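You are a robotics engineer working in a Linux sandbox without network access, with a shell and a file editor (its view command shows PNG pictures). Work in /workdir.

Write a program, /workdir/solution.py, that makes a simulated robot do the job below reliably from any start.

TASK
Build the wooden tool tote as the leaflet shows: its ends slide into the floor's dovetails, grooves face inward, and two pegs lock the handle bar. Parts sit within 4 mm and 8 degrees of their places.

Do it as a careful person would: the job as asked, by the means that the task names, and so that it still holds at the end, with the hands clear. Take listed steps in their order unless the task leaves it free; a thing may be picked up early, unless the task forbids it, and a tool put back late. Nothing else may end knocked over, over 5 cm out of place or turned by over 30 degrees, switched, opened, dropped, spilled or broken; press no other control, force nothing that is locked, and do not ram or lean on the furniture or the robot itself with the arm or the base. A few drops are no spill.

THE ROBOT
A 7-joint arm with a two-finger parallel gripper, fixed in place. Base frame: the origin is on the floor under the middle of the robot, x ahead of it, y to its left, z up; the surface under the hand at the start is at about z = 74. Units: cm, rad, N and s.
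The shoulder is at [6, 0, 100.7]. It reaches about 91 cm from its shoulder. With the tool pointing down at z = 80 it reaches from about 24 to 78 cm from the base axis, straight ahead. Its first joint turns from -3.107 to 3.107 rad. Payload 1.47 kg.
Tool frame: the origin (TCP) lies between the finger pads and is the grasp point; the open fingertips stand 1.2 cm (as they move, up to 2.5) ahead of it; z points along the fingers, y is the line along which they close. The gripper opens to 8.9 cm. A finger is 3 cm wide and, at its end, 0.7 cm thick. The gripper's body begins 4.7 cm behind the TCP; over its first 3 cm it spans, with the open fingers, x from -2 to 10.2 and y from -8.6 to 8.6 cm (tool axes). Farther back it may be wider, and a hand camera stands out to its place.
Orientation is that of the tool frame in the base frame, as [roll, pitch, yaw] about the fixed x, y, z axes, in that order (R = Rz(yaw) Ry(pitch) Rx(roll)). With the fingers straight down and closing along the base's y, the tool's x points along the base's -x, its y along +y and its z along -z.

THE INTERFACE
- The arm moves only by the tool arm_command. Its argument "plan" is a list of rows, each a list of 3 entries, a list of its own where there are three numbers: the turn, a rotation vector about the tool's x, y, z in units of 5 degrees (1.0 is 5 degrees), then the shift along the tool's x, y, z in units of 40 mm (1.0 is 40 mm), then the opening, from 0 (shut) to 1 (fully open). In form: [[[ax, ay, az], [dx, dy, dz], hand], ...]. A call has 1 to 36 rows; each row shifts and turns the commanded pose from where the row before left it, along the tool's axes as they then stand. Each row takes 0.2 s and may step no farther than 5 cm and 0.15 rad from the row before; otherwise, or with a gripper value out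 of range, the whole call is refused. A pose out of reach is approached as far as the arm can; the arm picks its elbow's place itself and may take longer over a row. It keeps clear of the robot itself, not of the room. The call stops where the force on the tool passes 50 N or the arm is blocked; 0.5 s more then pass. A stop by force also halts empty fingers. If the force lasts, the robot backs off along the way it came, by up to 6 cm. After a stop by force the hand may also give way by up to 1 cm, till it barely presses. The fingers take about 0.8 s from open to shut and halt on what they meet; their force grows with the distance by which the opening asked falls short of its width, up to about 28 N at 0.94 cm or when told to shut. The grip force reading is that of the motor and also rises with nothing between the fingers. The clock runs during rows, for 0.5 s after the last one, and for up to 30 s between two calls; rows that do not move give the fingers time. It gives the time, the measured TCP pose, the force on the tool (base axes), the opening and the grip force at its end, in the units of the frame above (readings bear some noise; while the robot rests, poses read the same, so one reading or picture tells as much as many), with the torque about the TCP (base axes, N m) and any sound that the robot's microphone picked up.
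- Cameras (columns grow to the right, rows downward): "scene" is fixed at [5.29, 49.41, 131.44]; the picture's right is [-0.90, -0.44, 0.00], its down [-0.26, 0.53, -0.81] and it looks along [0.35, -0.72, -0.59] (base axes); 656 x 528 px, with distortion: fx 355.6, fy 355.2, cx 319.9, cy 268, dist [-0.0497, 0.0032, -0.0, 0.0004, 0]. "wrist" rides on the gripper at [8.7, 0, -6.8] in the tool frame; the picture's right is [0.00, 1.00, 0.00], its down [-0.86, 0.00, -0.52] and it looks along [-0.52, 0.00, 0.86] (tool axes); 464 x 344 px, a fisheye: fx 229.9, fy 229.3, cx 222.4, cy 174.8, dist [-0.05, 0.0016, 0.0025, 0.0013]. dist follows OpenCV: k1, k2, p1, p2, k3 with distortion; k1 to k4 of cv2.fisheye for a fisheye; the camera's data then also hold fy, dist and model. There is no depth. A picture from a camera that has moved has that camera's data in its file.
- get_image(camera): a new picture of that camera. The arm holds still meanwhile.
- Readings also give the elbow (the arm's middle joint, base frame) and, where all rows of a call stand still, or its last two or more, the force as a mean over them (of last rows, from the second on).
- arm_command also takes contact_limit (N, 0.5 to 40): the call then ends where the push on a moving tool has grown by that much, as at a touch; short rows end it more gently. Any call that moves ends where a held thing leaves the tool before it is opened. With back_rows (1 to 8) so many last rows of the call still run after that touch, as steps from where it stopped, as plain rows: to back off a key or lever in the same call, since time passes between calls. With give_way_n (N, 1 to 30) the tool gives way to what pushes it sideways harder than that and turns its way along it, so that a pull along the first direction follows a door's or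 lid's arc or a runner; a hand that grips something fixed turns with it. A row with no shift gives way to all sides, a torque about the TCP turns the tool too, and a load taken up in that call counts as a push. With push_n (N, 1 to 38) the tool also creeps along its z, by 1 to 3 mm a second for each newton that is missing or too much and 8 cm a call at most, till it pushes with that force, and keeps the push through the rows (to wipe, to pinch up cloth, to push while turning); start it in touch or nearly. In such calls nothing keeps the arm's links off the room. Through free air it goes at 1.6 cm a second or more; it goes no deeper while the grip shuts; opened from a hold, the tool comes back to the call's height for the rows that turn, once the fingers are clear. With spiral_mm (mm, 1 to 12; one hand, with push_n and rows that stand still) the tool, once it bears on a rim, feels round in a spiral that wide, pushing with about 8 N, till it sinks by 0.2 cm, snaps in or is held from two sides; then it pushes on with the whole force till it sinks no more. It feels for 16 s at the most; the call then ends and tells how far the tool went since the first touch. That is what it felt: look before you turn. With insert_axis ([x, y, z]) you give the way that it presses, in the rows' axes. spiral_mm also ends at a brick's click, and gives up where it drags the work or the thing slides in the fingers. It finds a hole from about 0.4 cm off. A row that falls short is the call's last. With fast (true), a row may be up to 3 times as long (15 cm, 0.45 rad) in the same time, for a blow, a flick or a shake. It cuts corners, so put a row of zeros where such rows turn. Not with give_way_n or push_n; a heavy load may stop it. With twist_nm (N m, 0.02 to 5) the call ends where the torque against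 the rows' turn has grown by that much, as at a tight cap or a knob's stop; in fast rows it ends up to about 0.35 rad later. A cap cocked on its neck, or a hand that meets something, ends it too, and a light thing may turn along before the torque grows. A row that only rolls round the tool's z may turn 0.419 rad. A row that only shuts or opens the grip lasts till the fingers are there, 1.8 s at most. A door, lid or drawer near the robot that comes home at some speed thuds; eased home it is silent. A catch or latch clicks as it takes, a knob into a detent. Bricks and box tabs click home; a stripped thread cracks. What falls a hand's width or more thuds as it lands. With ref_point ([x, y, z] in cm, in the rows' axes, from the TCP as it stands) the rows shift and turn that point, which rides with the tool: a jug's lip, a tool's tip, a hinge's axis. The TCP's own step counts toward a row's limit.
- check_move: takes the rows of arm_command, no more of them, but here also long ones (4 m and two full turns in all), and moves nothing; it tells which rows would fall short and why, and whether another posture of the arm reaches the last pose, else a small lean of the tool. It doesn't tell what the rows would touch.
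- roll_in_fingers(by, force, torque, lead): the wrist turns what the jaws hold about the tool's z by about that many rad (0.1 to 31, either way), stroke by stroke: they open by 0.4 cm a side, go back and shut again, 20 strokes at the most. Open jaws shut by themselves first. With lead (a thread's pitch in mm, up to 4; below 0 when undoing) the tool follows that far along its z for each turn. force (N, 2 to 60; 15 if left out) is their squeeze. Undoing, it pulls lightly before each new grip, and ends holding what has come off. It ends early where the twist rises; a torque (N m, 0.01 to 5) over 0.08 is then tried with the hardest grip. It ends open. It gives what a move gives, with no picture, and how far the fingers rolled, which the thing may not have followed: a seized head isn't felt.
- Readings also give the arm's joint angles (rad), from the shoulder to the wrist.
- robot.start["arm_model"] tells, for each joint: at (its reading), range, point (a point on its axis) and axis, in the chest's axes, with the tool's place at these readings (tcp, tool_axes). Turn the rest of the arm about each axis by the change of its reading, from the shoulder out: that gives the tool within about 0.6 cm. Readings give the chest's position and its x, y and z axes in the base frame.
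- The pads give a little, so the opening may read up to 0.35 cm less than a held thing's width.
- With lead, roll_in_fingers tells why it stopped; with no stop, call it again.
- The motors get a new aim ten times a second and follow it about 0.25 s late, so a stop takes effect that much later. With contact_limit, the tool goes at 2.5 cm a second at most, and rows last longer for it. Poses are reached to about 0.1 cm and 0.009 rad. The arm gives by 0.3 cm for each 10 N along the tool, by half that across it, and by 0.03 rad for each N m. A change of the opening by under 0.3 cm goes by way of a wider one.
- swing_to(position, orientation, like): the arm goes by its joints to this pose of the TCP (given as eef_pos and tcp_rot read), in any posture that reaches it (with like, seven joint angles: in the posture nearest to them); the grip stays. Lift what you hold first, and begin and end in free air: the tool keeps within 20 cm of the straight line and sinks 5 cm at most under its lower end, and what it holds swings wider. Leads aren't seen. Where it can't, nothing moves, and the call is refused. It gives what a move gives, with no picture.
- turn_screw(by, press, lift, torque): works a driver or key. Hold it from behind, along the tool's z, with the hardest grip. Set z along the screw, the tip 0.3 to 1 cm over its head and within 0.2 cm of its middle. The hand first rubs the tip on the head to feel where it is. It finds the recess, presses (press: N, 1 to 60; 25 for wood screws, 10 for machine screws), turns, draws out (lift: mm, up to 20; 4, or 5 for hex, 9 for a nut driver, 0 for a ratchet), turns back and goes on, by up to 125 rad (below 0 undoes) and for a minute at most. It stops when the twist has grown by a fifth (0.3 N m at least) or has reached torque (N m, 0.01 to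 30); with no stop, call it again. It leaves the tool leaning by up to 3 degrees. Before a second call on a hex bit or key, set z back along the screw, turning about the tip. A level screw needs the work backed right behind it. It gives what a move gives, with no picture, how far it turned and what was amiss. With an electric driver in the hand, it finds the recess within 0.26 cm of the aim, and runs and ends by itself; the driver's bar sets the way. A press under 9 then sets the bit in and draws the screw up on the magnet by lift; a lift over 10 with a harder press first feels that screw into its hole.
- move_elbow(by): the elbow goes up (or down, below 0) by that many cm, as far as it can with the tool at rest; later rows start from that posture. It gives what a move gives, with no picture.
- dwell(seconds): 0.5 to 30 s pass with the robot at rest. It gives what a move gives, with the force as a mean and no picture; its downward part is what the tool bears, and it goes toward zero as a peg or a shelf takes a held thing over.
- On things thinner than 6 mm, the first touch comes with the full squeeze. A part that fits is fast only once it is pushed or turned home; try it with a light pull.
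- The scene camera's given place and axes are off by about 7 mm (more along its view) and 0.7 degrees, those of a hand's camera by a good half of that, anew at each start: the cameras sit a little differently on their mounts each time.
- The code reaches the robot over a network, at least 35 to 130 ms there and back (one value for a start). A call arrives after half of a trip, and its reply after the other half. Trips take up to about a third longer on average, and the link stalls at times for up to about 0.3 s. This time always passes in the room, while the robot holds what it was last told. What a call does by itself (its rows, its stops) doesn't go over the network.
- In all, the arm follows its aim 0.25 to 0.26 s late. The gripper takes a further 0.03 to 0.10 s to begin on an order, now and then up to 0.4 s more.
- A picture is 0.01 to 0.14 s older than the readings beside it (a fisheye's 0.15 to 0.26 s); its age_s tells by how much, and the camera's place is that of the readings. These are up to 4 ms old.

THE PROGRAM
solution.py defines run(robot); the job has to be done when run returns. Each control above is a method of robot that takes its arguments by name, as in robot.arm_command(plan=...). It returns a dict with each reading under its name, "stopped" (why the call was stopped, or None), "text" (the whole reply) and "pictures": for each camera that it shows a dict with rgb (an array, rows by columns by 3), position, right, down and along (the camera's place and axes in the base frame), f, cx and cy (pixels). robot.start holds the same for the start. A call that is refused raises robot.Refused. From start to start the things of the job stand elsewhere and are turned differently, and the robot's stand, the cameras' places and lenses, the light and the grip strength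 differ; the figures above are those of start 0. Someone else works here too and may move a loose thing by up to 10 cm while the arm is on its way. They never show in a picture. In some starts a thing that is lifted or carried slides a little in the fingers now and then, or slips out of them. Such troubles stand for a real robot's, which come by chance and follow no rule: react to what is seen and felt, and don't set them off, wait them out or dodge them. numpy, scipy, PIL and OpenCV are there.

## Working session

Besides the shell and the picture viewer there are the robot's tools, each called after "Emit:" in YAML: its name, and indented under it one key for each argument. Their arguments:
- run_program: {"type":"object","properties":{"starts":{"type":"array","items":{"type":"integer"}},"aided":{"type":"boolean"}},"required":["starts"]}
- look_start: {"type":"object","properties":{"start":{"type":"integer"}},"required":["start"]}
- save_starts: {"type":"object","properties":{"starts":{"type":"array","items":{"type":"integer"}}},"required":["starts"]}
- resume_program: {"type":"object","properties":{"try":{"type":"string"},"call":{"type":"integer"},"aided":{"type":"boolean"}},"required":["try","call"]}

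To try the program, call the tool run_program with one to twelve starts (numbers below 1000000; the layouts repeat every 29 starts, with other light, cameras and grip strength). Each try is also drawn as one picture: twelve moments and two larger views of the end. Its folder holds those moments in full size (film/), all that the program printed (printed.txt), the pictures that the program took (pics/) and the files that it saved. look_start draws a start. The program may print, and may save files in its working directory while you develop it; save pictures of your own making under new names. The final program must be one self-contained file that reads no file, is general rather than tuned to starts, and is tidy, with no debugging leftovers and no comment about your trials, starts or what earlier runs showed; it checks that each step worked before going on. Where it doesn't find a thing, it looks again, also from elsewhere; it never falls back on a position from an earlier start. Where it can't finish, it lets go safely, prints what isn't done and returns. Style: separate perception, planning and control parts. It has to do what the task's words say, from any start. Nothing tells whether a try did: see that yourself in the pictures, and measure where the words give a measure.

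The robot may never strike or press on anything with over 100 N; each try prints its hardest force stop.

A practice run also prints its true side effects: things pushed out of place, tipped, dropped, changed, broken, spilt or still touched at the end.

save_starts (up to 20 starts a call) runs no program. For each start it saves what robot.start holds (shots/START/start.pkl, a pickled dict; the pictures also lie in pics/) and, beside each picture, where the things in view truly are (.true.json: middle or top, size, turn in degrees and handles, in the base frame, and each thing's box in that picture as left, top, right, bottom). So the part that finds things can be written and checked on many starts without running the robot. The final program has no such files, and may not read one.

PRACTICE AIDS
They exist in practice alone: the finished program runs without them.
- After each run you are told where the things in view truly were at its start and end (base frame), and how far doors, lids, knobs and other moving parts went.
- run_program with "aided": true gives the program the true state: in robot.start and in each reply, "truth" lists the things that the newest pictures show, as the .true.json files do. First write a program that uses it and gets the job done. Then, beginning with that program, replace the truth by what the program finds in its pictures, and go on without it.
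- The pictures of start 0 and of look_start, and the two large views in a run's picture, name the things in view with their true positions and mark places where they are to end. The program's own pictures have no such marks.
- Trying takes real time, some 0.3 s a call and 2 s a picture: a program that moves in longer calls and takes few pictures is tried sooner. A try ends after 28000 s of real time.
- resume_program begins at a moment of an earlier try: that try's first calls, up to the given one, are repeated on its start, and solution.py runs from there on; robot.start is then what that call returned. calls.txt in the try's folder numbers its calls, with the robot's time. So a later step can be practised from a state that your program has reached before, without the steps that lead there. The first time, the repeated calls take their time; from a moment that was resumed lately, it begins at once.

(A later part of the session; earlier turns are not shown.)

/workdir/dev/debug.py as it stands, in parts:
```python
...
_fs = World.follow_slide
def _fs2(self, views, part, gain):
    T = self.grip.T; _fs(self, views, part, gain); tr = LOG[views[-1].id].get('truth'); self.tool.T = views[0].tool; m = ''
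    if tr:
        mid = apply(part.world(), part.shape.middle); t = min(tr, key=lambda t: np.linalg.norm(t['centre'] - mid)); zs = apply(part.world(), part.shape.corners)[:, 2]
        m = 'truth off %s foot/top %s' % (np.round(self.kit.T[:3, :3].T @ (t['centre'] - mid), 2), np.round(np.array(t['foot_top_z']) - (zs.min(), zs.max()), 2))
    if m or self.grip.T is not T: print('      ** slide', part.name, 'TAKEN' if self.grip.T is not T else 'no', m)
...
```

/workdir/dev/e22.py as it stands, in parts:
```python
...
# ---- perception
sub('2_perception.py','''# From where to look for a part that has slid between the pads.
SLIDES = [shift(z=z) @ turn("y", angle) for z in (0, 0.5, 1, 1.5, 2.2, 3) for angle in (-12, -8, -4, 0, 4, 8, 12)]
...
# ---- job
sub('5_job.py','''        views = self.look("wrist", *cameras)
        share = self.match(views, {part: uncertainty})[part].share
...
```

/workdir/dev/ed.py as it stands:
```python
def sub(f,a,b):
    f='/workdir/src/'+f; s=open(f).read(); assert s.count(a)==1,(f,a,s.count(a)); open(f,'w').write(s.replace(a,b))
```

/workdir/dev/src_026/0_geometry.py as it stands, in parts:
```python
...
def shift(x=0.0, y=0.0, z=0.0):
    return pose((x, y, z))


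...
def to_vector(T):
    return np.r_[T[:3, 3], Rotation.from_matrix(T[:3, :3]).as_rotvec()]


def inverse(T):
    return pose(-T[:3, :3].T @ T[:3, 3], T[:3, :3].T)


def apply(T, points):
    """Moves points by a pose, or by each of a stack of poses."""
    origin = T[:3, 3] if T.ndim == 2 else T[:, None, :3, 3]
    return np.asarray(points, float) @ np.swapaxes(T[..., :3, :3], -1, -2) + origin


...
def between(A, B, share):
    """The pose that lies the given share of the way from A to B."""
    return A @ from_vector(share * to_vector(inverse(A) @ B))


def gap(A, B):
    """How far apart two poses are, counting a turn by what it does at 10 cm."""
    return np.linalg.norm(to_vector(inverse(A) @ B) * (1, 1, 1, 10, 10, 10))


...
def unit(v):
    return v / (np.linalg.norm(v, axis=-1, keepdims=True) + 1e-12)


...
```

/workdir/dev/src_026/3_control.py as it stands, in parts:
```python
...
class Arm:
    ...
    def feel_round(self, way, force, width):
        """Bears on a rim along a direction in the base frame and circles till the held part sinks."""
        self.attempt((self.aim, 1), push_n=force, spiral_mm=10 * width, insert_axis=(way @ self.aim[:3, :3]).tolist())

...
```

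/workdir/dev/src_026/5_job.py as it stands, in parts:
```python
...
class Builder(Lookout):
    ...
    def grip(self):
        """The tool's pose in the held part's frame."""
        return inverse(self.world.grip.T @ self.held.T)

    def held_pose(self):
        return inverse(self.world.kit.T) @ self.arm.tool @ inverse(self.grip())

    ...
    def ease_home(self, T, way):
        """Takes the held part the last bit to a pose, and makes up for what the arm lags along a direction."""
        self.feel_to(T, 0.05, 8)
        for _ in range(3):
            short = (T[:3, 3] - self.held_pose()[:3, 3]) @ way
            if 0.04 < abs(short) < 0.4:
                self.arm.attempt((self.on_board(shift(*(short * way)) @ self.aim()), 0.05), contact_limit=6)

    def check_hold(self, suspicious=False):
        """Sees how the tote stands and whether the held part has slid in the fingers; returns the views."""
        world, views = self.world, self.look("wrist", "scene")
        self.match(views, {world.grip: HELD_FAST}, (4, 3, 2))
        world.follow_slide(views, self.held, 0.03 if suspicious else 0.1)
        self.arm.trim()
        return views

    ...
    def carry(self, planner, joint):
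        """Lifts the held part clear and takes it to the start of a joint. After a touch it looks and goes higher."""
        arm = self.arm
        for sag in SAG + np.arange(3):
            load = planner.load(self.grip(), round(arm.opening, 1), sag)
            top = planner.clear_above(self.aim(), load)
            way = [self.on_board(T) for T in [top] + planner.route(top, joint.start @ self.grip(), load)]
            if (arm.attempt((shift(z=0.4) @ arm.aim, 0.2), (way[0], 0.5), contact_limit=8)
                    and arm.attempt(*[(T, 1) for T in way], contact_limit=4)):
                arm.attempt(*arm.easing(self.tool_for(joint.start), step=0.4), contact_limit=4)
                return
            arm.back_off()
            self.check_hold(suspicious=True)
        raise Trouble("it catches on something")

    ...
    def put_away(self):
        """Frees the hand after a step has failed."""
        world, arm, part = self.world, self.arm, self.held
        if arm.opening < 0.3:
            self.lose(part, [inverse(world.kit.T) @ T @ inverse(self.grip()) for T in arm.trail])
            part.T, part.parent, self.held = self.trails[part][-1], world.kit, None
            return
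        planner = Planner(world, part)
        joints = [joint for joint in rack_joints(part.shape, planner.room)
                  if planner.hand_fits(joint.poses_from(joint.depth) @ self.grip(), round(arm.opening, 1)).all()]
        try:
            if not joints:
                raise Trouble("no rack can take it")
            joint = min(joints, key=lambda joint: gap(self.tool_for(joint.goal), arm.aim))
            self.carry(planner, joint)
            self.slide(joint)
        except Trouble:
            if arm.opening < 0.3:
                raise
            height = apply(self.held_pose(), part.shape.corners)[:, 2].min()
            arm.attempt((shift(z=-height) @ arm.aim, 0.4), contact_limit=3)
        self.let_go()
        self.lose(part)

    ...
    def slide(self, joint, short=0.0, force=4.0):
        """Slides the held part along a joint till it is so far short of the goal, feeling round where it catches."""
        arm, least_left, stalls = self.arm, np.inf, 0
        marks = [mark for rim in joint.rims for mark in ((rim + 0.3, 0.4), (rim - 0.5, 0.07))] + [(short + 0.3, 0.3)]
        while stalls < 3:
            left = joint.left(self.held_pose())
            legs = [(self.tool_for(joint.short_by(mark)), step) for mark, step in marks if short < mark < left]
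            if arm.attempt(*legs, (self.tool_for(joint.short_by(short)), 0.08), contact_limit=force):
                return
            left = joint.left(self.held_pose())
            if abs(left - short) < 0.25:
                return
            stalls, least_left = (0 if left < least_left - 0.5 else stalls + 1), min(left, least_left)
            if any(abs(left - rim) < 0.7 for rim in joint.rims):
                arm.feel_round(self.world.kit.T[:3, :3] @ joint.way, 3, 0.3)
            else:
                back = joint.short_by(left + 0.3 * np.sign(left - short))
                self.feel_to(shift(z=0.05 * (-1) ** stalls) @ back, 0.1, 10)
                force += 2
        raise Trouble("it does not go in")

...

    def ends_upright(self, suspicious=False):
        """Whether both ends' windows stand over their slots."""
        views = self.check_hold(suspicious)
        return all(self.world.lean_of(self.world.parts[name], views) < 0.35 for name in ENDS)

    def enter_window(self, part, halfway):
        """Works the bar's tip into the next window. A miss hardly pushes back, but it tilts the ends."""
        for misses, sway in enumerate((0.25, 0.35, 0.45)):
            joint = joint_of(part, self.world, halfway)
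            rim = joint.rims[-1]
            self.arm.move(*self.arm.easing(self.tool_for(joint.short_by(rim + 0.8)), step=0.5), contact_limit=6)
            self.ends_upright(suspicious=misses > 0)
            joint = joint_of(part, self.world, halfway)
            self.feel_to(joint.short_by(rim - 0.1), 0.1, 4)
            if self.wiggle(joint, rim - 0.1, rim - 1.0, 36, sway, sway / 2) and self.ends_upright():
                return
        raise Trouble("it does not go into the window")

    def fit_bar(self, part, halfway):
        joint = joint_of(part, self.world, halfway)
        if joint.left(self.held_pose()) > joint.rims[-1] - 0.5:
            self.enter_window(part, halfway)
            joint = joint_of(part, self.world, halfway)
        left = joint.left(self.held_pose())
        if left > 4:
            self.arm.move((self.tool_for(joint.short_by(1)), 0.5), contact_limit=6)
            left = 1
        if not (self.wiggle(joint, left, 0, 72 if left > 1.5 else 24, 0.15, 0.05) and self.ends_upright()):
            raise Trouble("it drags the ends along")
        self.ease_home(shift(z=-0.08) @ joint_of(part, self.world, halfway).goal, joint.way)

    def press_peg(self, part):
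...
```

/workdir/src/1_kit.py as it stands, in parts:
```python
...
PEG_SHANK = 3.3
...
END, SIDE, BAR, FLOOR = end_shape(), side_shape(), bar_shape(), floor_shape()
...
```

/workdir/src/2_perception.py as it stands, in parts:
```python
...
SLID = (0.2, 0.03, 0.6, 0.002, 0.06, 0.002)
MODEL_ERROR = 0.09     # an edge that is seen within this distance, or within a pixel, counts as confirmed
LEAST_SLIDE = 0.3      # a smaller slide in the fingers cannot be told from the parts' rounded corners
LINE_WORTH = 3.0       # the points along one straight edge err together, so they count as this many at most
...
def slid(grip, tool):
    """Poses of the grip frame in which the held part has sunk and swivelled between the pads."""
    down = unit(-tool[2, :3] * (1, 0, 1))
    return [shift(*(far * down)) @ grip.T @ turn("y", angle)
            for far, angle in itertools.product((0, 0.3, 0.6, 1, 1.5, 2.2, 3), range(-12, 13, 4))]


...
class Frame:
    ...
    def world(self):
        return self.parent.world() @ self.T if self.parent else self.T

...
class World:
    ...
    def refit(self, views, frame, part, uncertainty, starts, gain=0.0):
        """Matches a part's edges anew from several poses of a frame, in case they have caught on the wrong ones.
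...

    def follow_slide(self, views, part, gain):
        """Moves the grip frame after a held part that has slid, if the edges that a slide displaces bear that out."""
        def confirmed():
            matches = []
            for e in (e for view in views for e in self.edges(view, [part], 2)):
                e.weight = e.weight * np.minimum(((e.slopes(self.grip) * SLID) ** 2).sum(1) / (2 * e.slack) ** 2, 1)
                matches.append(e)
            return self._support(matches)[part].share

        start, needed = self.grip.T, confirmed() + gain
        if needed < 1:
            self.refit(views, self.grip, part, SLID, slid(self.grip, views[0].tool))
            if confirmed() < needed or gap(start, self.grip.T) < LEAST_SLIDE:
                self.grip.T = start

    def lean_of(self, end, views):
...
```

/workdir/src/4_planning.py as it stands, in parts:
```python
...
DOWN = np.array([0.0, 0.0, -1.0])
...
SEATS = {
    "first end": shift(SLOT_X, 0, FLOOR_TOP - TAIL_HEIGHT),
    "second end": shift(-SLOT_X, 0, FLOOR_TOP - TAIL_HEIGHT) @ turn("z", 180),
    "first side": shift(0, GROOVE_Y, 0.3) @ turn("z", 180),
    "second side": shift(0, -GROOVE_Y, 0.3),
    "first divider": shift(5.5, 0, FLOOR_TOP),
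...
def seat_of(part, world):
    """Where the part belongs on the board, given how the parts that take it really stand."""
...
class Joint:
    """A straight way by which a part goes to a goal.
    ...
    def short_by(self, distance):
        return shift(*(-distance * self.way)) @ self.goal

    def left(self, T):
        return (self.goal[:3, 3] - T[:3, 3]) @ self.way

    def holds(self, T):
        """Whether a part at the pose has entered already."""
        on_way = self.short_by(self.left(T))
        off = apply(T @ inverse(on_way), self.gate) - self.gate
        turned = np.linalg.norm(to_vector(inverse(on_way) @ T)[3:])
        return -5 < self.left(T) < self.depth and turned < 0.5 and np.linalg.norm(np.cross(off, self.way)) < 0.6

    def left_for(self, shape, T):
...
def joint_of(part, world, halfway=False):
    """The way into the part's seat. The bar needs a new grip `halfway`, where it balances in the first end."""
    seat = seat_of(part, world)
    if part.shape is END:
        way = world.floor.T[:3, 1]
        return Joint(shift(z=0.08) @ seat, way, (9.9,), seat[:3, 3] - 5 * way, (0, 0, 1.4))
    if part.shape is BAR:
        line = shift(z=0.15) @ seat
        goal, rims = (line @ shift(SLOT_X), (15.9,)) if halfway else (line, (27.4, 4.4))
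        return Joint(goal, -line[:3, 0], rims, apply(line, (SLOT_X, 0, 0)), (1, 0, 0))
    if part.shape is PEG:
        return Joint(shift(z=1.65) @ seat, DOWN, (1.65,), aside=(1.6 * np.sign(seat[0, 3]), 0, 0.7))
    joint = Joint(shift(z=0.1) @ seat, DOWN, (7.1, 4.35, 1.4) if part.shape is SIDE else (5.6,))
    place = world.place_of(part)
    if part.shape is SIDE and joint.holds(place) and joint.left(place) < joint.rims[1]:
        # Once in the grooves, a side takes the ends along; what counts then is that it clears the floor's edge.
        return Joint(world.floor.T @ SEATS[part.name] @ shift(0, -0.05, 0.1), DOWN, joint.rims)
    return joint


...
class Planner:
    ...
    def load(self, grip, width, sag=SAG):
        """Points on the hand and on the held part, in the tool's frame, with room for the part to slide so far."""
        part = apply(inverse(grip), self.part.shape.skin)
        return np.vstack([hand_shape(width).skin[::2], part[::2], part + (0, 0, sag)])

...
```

```bash
cd /workdir; sed -n 293,350p src/4_planning.py; cat dev/lg.sh; cat dev/ed.py
```

```text
    def clear_above(self, T, load):
        """The tool pose raised till its load is clear of everything."""
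        for rise in np.arange(0, 18, 0.25):
            if self.room.clearance(shift(z=rise) @ T, load, 0) > self.MARGIN:
                return shift(z=rise) @ T
        raise Trouble("there is no room above it")

    def route(self, start, goal, load):
        """A free way for the loaded hand that is short, low and well inside the board, as poses after the start."""
        a, b = self.coordinates(start), self.coordinates(self.clear_above(goal, load))
        rises = (0, 1.5, 3, 5, 8, 11, 14, 18)
        stops = [tuple(a[:2]), tuple(b[:2]), *itertools.product(range(-32, 33, 8), (-11.5, -9.5, -7, 0, 7, 9.5, 11.5))]
        paths = np.array([[a, (*a[:2], za, *a[3:]), (a[0], y if square else a[1], za, *a[3:]), (x, y, za, *turned),
                           (x, y, zb, *turned), (*b[:2], zb, *b[3:]), b]
                          for za, zb, (x, y), turned, square in
                          itertools.product(a[2] + rises, b[2] + rises, stops, (a[3:], b[3:]), (False, True))])
        lengths = np.linalg.norm(np.diff(paths[..., :3], axis=1), axis=2)
        heights = (paths[:, 1:, 2] + paths[:, :-1, 2]) / 2 - min(a[2], b[2])
        breadth = np.ptp(apply(self.place, self.part.shape.corners)[:, 1])
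        outward = np.maximum(np.abs(paths[..., 1]) + breadth / 2 - 13, 0)
        risks = 0.15 * heights + 0.7 * (outward[:, 1:] + outward[:, :-1])
        costs = (lengths * (1 + risks) + 2 * (lengths > 0.01)).sum(1)

        @functools.lru_cache(maxsize=None)
        def free(p, q):
            leg = leg_poses(np.array(p), np.array(q), 0.9, 0.06)
            return self.in_reach(leg).all() and self.room.clearance(leg, load, 0).min() > self.MARGIN - 0.3

        for path in paths[np.argsort(costs)]:
            corners = [tuple(c) for c in path]
            if all(free(p, q) for p, q in zip(corners, corners[1:])):
                return self._corners(path)
        raise Trouble("there is no free way for it")

    def hand_fits(self, T, width):
        """For each of a stack of tool poses, whether the hand has room there, both shut on a width and opened."""
        skin = np.vstack([hand_shape(opening).skin for opening in (width, min(width + FINGER_PLAY, FULL_OPENING))])
        fingers = skin[:, 2] > -2
        return ((self.room.clearance(T, skin[fingers]) > 0.12) & (self.room.clearance(T, skin[~fingers]) > 0.4)
                & self.in_reach(T))

    def _strain(self, T):
        """How awkward a tool pose is for the arm."""
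        c = self.coordinates(T)
        ahead = np.arctan2(*(T[:2, 3] - self.shoulder[:2])[::-1])
        inward = max(-unit(T[:2, 3] - self.shoulder[:2]) @ T[:2, 2], 0)
        return c[4:] @ c[4:] + 0.01 * (c[3] - ahead) ** 4 + 0.3 * inward ** 2

    def run_up(self, place, grip, width):
        """The shift that takes the opened hand off the part to where it can rise freely; or None."""
        shape, tool = self.part.shape, place @ grip
        hand, shifts = hand_shape(min(width + FINGER_PLAY, FULL_OPENING)).skin, []
        for way in (upward(tool), -tool[:3, 2]):
            tools = np.array([shift(*(back * way)) @ tool for back in range(16)])
            apart = shape.distance(apply(inverse(place) @ tools, hand)).min(1)
            length = np.argmax(apart > 1.4)
            above = np.array([shift(z=rise) @ tools[length] for rise in (0, 2, 4, 7, 10)])
            if (length and apart[:length].min() > 0.15 and self.hand_fits(np.r_[tools[1:length], above], width).all()
#!/bin/bash
grep -E "^ *[0-9]+ +[0-9.]+ .* n[0-9]|fit#|^--|^Trouble|Error|\*\*|went since" /workdir/runs/$1/out.txt | sed -E 's/ +/ /g; s/\[ /[/g; s/ \]/]/g' | grep -v "stow None" | cut -c1-${2:-260}
def sub(f,a,b):
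    f='/workdir/src/'+f; s=open(f).read(); assert s.count(a)==1,(f,a,s.count(a)); open(f,'w').write(s.replace(a,b))
```

```bash
cd /workdir; ls runs/026_start100 runs/026_start100/* | head -40; cat runs/026_start100/printed.txt | head -40; grep -h "review" runs/026_start1*/out.txt | grep '^\*\*' | awk '{print $3,$4}' | sort | uniq -c | head -20
```

```text
runs/026_start100/calls.txt
runs/026_start100/film.png
runs/026_start100/log.pkl
runs/026_start100/out.txt
runs/026_start100/printed.txt
runs/026_start100/solution.py

runs/026_start100:
calls.txt
film
film.png
log.pkl
out.txt
pics
printed.txt
solution.py

runs/026_start100/film:
00_0s.png
01_62s.png
02_96s.png
03_163s.png
04_230s.png
05_310s.png
06_388s.png
07_530s.png
08_570s.png
09_635s.png
10_696s.png
11_771s.png

runs/026_start100/pics:
000_scene.json
000_scene.png
000_wrist.json
000_wrist.png
005_wrist.json
005_wrist.png
007_wrist.json
007_wrist.png
Trouble with the second end: it slipped in the fingers.
** search#40 second end True mid [-16.831  -6.97    7.25 ] up [-0. -0.  1.] head 180 s0.96 b264  12s
The tote is built.

     12 first divider
     12 first end
     12 first peg
     12 first side
     12 handle bar
     12 second divider
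     12 second end
     12 second peg
     12 second side
     12 third divider
```

```bash
cd /workdir; for k in "first end" "second end" "handle bar" "first peg" "second peg"; do echo "$k"; grep -h "^\*\* review $k" runs/02[56]_start*/out.txt | sed -E 's/.*\[/[/' | tr '\n' ';'; echo; done
```

```text
first end
[  0.93 161.23];[  0.95 179.48];[  0.91 153.71];[  0.9  148.24];[  0.93 159.28];[  0.92 155.08];[-0.01  0.2   0.01] 0.5;[0.03 0.11 0.02] 0.2;[0.02 0.   0.03] 0.2;[0.06 0.14 0.  ] 0.2;[0.1  0.08 0.  ] 0.5;[0.11 0.18 0.01] 0.4;[0.05 0.07 0.  ] 0.2;[0.07 0.05 0.01] 0.1;[0.04 0.18 0.02] 0.2;[ 0.05 -0.05  0.03] 0.1;[ 0.04 -0.01 -0.  ] 0.1;[ 0.04 -0.04  0.02] 0.2;
second end
[  0.91 146.07];[  0.94 172.16];[  0.88 124.9 ];[  0.9  153.02];[  0.92 158.33];[  0.92 161.45];[ 0.02 -0.11  0.01] 0.5;[-0.01 -0.01  0.01] 0.3;[-0.05  0.1  -0.  ] 0.2;[-0.04  0.14 -0.  ] 0.1;[-0.01 -0.17 -0.01] 0.3;[ 0.   -0.03 -0.01] 0.4;[-0.05  0.02  0.01] 0.2;[-0.   -0.17  0.01] 0.1;[-0.04  0.15 -0.  ] 0.1;[ 0.09  0.07 -0.01] 0.9;[-0.02 -0.05 -0.  ] 0.2;[-0.04 -0.02  0.01] 0.1;
handle bar
[  0.99 285.39];[  0.99 337.02];[  0.94 311.66];[  0.95 327.76];[  0.96 332.19];[  0.97 344.48];[0.12 0.01 0.01] 1.1;[ 0.01 -0.01  0.  ] 0.5;[0.01 0.09 0.01] 0.2;[0.01 0.23 0.03] 0.2;[ 0.03 -0.13 -0.01] 0.6;[0.08 0.06 0.01] 0.9;[ 0.02  0.03 -0.  ] 0.3;[ 0.12 -0.09  0.05] 0.8;[ 0.02  0.17 -0.  ] 0.3;[ 0.03 -0.02 -0.  ] 0.2;[ 0.03 -0.04  0.03] 0.2;[-0.01 -0.12  0.01] 0.2;
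first peg
[ 0.8  14.67];[ 0.75 12.51];[ 0.83 20.85];[ 0.76 14.73];[ 0.85 17.7 ];[ 0.84 23.6 ];[0.06 0.27 0.01] 0.1;[-0.07  0.06  0.04] 0.0;[-0.08 -0.04  0.04] 0.1;[ 0.07  0.15 -0.02] 0.2;[ 0.05 -0.11 -0.01] 0.1;[0.05 0.25 0.01] 0.2;[-0.03  0.03  0.02] 0.1;[0.1  0.08 0.04] 0.1;[-0.04  0.16  0.02] 0.1;[ 0.07 -0.    0.03] 0.1;[-0.05  0.01  0.05] 0.2;[-0.02 -0.16  0.05] 0.1;
second peg
[ 0.83 18.86];[ 0.79 13.09];[0.72 8.29];[ 0.87 24.78];[ 0.8  15.92];[ 0.86 26.85];[ 0.17 -0.3   0.03] 0.2;[ 0.   -0.18  0.01] 0.1;[ 0.08  0.13 -0.  ] 0.1;[0.   0.24 0.06] 0.1;[-0.02 -0.23  0.02] 0.1;[ 0.07 -0.18  0.06] 0.2;[ 0.05 -0.08  0.01] 0.2;[ 0.12 -0.31  0.03] 0.1;[ 0.07  0.04 -0.01] 0.1;[ 0.01 -0.06  0.01] 0.1;[ 0.13 -0.14  0.06] 0.2;[ 0.   -0.21 -0.04] 0.1;
```

```bash
cd /workdir/dev; cat > t_final.py <<'E'
import pickle,glob,numpy as np,sys
np.set_printoptions(precision=2,suppress=True,linewidth=200)
for d in sorted(glob.glob('../runs/'+sys.argv[1])):
    try: L=pickle.load(open(d+'/log.pkl','rb'))
    except Exception as e: continue
    tr=[v['truth'] for v in L if v['kind']=='view' and v.get('truth')]
    if not tr: continue
    if d.endswith('_start26'): print(tr[-1])
    t=tr[-1]
    print(d, [ (x['name'], np.round(x['centre'],2).tolist()) for x in t][:0])
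E
python3 t_final.py '02[45]*' | cut -c1-3000
```

```text
[{'name': 'tote end', 'centre': [44.6, -11.5, 83.4], 'size': [1.2, 13.8, 14.5], 'yaw': -90.0, 'tilt': 0, 'foot_top_z': [76.1, 90.6]}, {'name': 'tote side', 'centre': [38.9, 0.0, 79.1], 'size': [22.9, 1.0, 7.2], 'yaw': -90.0, 'tilt': 0, 'foot_top_z': [75.5, 82.7]}, {'name': 'oak peg', 'centre': [44.5, -12.8, 88.2], 'size': [1.2, 2.4, 5.0], 'yaw': -90.0, 'tilt': 0, 'foot_top_z': [85.7, 90.7]}, {'name': 'tote end', 'centre': [44.5, 11.5, 83.4], 'size': [1.2, 13.8, 14.5], 'yaw': 90.0, 'tilt': 0, 'foot_top_z': [76.1, 90.6]}, {'name': 'tote side', 'centre': [50.2, 0.0, 79.1], 'size': [22.9, 1.0, 7.2], 'yaw': 90.0, 'tilt': 0, 'foot_top_z': [75.5, 82.7]}, {'name': 'oak peg', 'centre': [44.4, 12.8, 88.2], 'size': [1.2, 2.4, 5.0], 'yaw': -90.0, 'tilt': 0, 'foot_top_z': [85.7, 90.7]}, {'name': 'tote divider', 'centre': [44.5, 5.5, 79.8], 'size': [0.8, 10.9, 5.7], 'yaw': -90.0, 'tilt': 0, 'foot_top_z': [77.0, 82.7]}, {'name': 'tote divider', 'centre': [44.5, -5.5, 79.8], 'size': [0.8, 10.9, 5.7], 'yaw': -90.0, 'tilt': 0, 'foot_top_z': [77.0, 82.7]}, {'name': 'tote divider', 'centre': [44.5, 0.0, 79.8], 'size': [0.8, 10.9, 5.7], 'yaw': -90.0, 'tilt': 0, 'foot_top_z': [77.0, 82.7]}, {'name': 'oak handle bar', 'centre': [44.5, 0.0, 87.9], 'size': [30.6, 2.0, 2.0], 'yaw': -90.0, 'tilt': 0, 'foot_top_z': [86.9, 88.9]}, {'name': 'tote floor', 'centre': [44.5, 0.0, 76.1], 'size': [28.0, 10.0, 1.8], 'yaw': -90.0, 'tilt': 0, 'foot_top_z': [75.2, 77.0]}, {'name': 'tote board', 'centre': [44.5, 0.0, 75.8], 'size': [78.0, 30.0, 3.6], 'yaw': -90.0, 'tilt': 0, 'foot_top_z': [74.0, 77.6]}, {'name': 'tote leaflet', 'centre': [71.9, 6.2, 87.3], 'size': [42.0, 19.3, 26.5], 'yaw': -88.0, 'tilt': 0, 'foot_top_z': [74.0, 100.5]}]
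../runs/024_start26 []
../runs/024_start28 []
../runs/025_start33 []
../runs/025_start38 []
../runs/025_start39 []
../runs/025_start55 []
../runs/025_start56 []
../runs/025_start57 []
```

```bash
cd /workdir/dev; cat > t_final.py <<'E'
import pickle,glob,numpy as np,sys
np.set_printoptions(precision=2,suppress=True,linewidth=200)
for d in sorted(glob.glob('../runs/'+sys.argv[1])):
    try: L=pickle.load(open(d+'/log.pkl','rb'))
    except Exception as e: continue
    tr=[v['truth'] for v in L if v['kind']=='view' and v.get('truth')]
    if not tr: continue
    t=tr[-1]; K=[v for v in L if v['kind']=='fit'][-1]['after']['fr']; R=(K['kit'][0]@K['floor'][0])[:3,:3]
    f=[x for x in t if x['name']=='tote floor'][0]['centre']
    out=[]
    for n in ('tote end','oak handle bar','oak peg'):
        ps=sorted([R.T@(np.array(x['centre'])-f) for x in t if x['name']==n],key=lambda p:-p[0])
        out+= ['%s %s'%(n[-3:],p[:2]) for p in ps]
    print(d[-11:], *out)
E
python3 t_final.py '02[45]*'
```

```text
024_start26 end [11.51  0.08] end [-11.49   0.  ] bar [ 0.01 -0.01] peg [12.81 -0.02] peg [-12.79  -0.1 ]
024_start28 end [11.53 -0.05] end [-11.59   0.  ] bar [-0.06 -0.06] peg [12.74  0.02] peg [-12.79  -0.06]
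025_start33 end [11.53  0.07] end [-11.59   0.12] bar [-0.07  0.06] peg [12.8   0.07] peg [-12.8    0.05]
025_start38 end [11.54 -0.07] end [-11.52   0.07] bar [-0.05 -0.08] peg [12.82 -0.21] peg [-12.92   0.06]
025_start39 end [11.46 -0.13] end [-11.52   0.07] bar [0.01 0.  ] peg [12.74 -0.13] peg [-12.85   0.14]
025_start55 end [11.51  0.01] end [-11.59  -0.03] bar [ 0.01 -0.02] peg [12.81  0.  ] peg [-12.79  -0.14]
025_start56 end [11.46 -0.13] end [-11.59  -0.01] bar [-0.06 -0.08] peg [12.88  0.01] peg [-12.86  -0.01]
025_start57 end [11.53  0.06] end [-11.45  -0.15] bar [-0.07 -0.08] peg [12.8   0.06] peg [-12.8   -0.22]
```

```bash
cd /workdir/dev; cat > e27.py <<'E'
from ed import sub
sub('2_perception.py', '''    def follow_slide(self, views, part, gain):
        """Moves the grip frame after a held part that has slid, if the edges that a slide displaces bear that out."""
        def confirmed():
''', '''    def follow_slide(self, views, part, touched):
        """Moves the grip frame after a held part that has slid, if the edges that a slide displaces bear that out.

        A part that has not touched anything slides by its weight alone, and so it must have sunk.
        """
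        def height():
            return apply(views[0].tool @ self.grip.T @ part.T, part.shape.middle)[2]

        def confirmed():
''')
sub('2_perception.py', '''        start, needed = self.grip.T, confirmed() + gain
        if needed < 1:
            self.refit(views, self.grip, part, SLID, slid(self.grip, views[0].tool))
            if confirmed() < needed or gap(start, self.grip.T) < LEAST_SLIDE:
                self.grip.T = start
''', '''        start, top, needed = self.grip.T, height(), confirmed() + (0.03 if touched else 0.1)
        if needed < 1:
            self.refit(views, self.grip, part, SLID, slid(self.grip, views[0].tool))
            if confirmed() < needed or (gap(start, self.grip.T) if touched else top - height()) < LEAST_SLIDE:
                self.grip.T = start
''')
sub('2_perception.py', "LEAST_SLIDE = 0.3      #", "LEAST_SLIDE = 0.27     #")
sub('5_job.py', '''    def check_hold(self, suspicious=False):''', '''    def check_hold(self, touched=False):''')
sub('5_job.py', '''world.follow_slide(views, self.held, 0.03 if suspicious else 0.1)''', '''world.follow_slide(views, self.held, touched)''')
sub('5_job.py', '''            self.check_hold(suspicious=True)
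        raise''', '''            self.check_hold(touched=True)
        raise''')
sub('5_job.py', '''def ends_upright(self, suspicious=False):''', '''def ends_upright(self, touched=False):''')
sub('5_job.py', '''self.check_hold(suspicious)''', '''self.check_hold(touched)''')
sub('5_job.py', '''self.ends_upright(suspicious=misses > 0)''', '''self.ends_upright(touched=misses > 0)''')
sub('5_job.py', '''            self.carry(planner, joint)
            self.slide(joint)
''', '''            self.carry(planner, joint)
            self.check_hold(touched=True)
            self.slide(joint)
''')
sub('5_job.py', '''                arm.feel_round(self.world.kit.T[:3, :3] @ joint.way, 3, 0.3)
''', '''                arm.feel_round(self.world.kit.T[:3, :3] @ joint.way, 3, 0.3)
                if joint.astray(self.held_pose()):
                    break
''')
sub('4_planning.py', '''    def holds(self, T):
        """Whether a part at the pose has entered already."""
        on_way = self.short_by(self.left(T))
        off = apply(T @ inverse(on_way), self.gate) - self.gate
        turned = np.linalg.norm(to_vector(inverse(on_way) @ T)[3:])
        return -5 < self.left(T) < self.depth and turned < 0.5 and np.linalg.norm(np.cross(off, self.way)) < 0.6
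''', '''    def astray(self, T):
        """Whether a part at the pose is off the way."""
        on_way = self.short_by(self.left(T))
        off = apply(T @ inverse(on_way), self.gate) - self.gate
        turned = np.linalg.norm(to_vector(inverse(on_way) @ T)[3:])
        return turned > 0.5 or np.linalg.norm(np.cross(off, self.way)) > 0.6

    def holds(self, T):
        """Whether a part at the pose has entered already."""
        return -5 < self.left(T) < self.depth and not self.astray(T)
''')
sub('4_planning.py', '''    seat = seat_of(part, world)
    if part.shape is END:
        way''', '''    seat, planned = seat_of(part, world), world.floor.T @ SEATS[part.name]
    if part.shape is END:
        way''')
sub('4_planning.py', '''        return Joint(shift(z=1.65) @ seat, DOWN, (1.65,), aside=(1.6 * np.sign(seat[0, 3]), 0, 0.7))
''', '''        # The play in its hole lets a peg make up for that of the bar.
        drop = np.r_[np.clip((planned - seat)[:2, 3], -0.1, 0.1), -1.65]
        return Joint(shift(*drop) @ shift(z=PEG_SHANK) @ seat, unit(drop), (1.65,),
                     aside=(1.6 * np.sign(seat[0, 3]), 0, 0.7))
''')
sub('4_planning.py', '''Joint(world.floor.T @ SEATS[part.name] @ shift(0, -0.05, 0.1), DOWN, joint.rims)''', '''Joint(planned @ shift(0, -0.05, 0.1), DOWN, joint.rims)''')
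sub('5_job.py', '''        self.ease_home(shift(z=-0.08) @ joint_of(part, self.world, halfway).goal, joint.way)
''', '''        goal = shift(z=-0.08) @ joint_of(part, self.world, halfway).goal
        centred = shift(z=0.07) @ self.world.floor.T @ SEATS[part.name]
        self.ease_home(goal if halfway else between(goal, centred, 0.5), joint.way)
''')
E
python3 e27.py; grep -n "suspicious" ../src/*.py; sed -i 's/def _fs2(self, views, part, gain)/def _fs2(self, views, part, gain)/' debug.py; cd ..; dev/mk.sh; awk 'length>120' src/*.py
```

```text
(no output)
```

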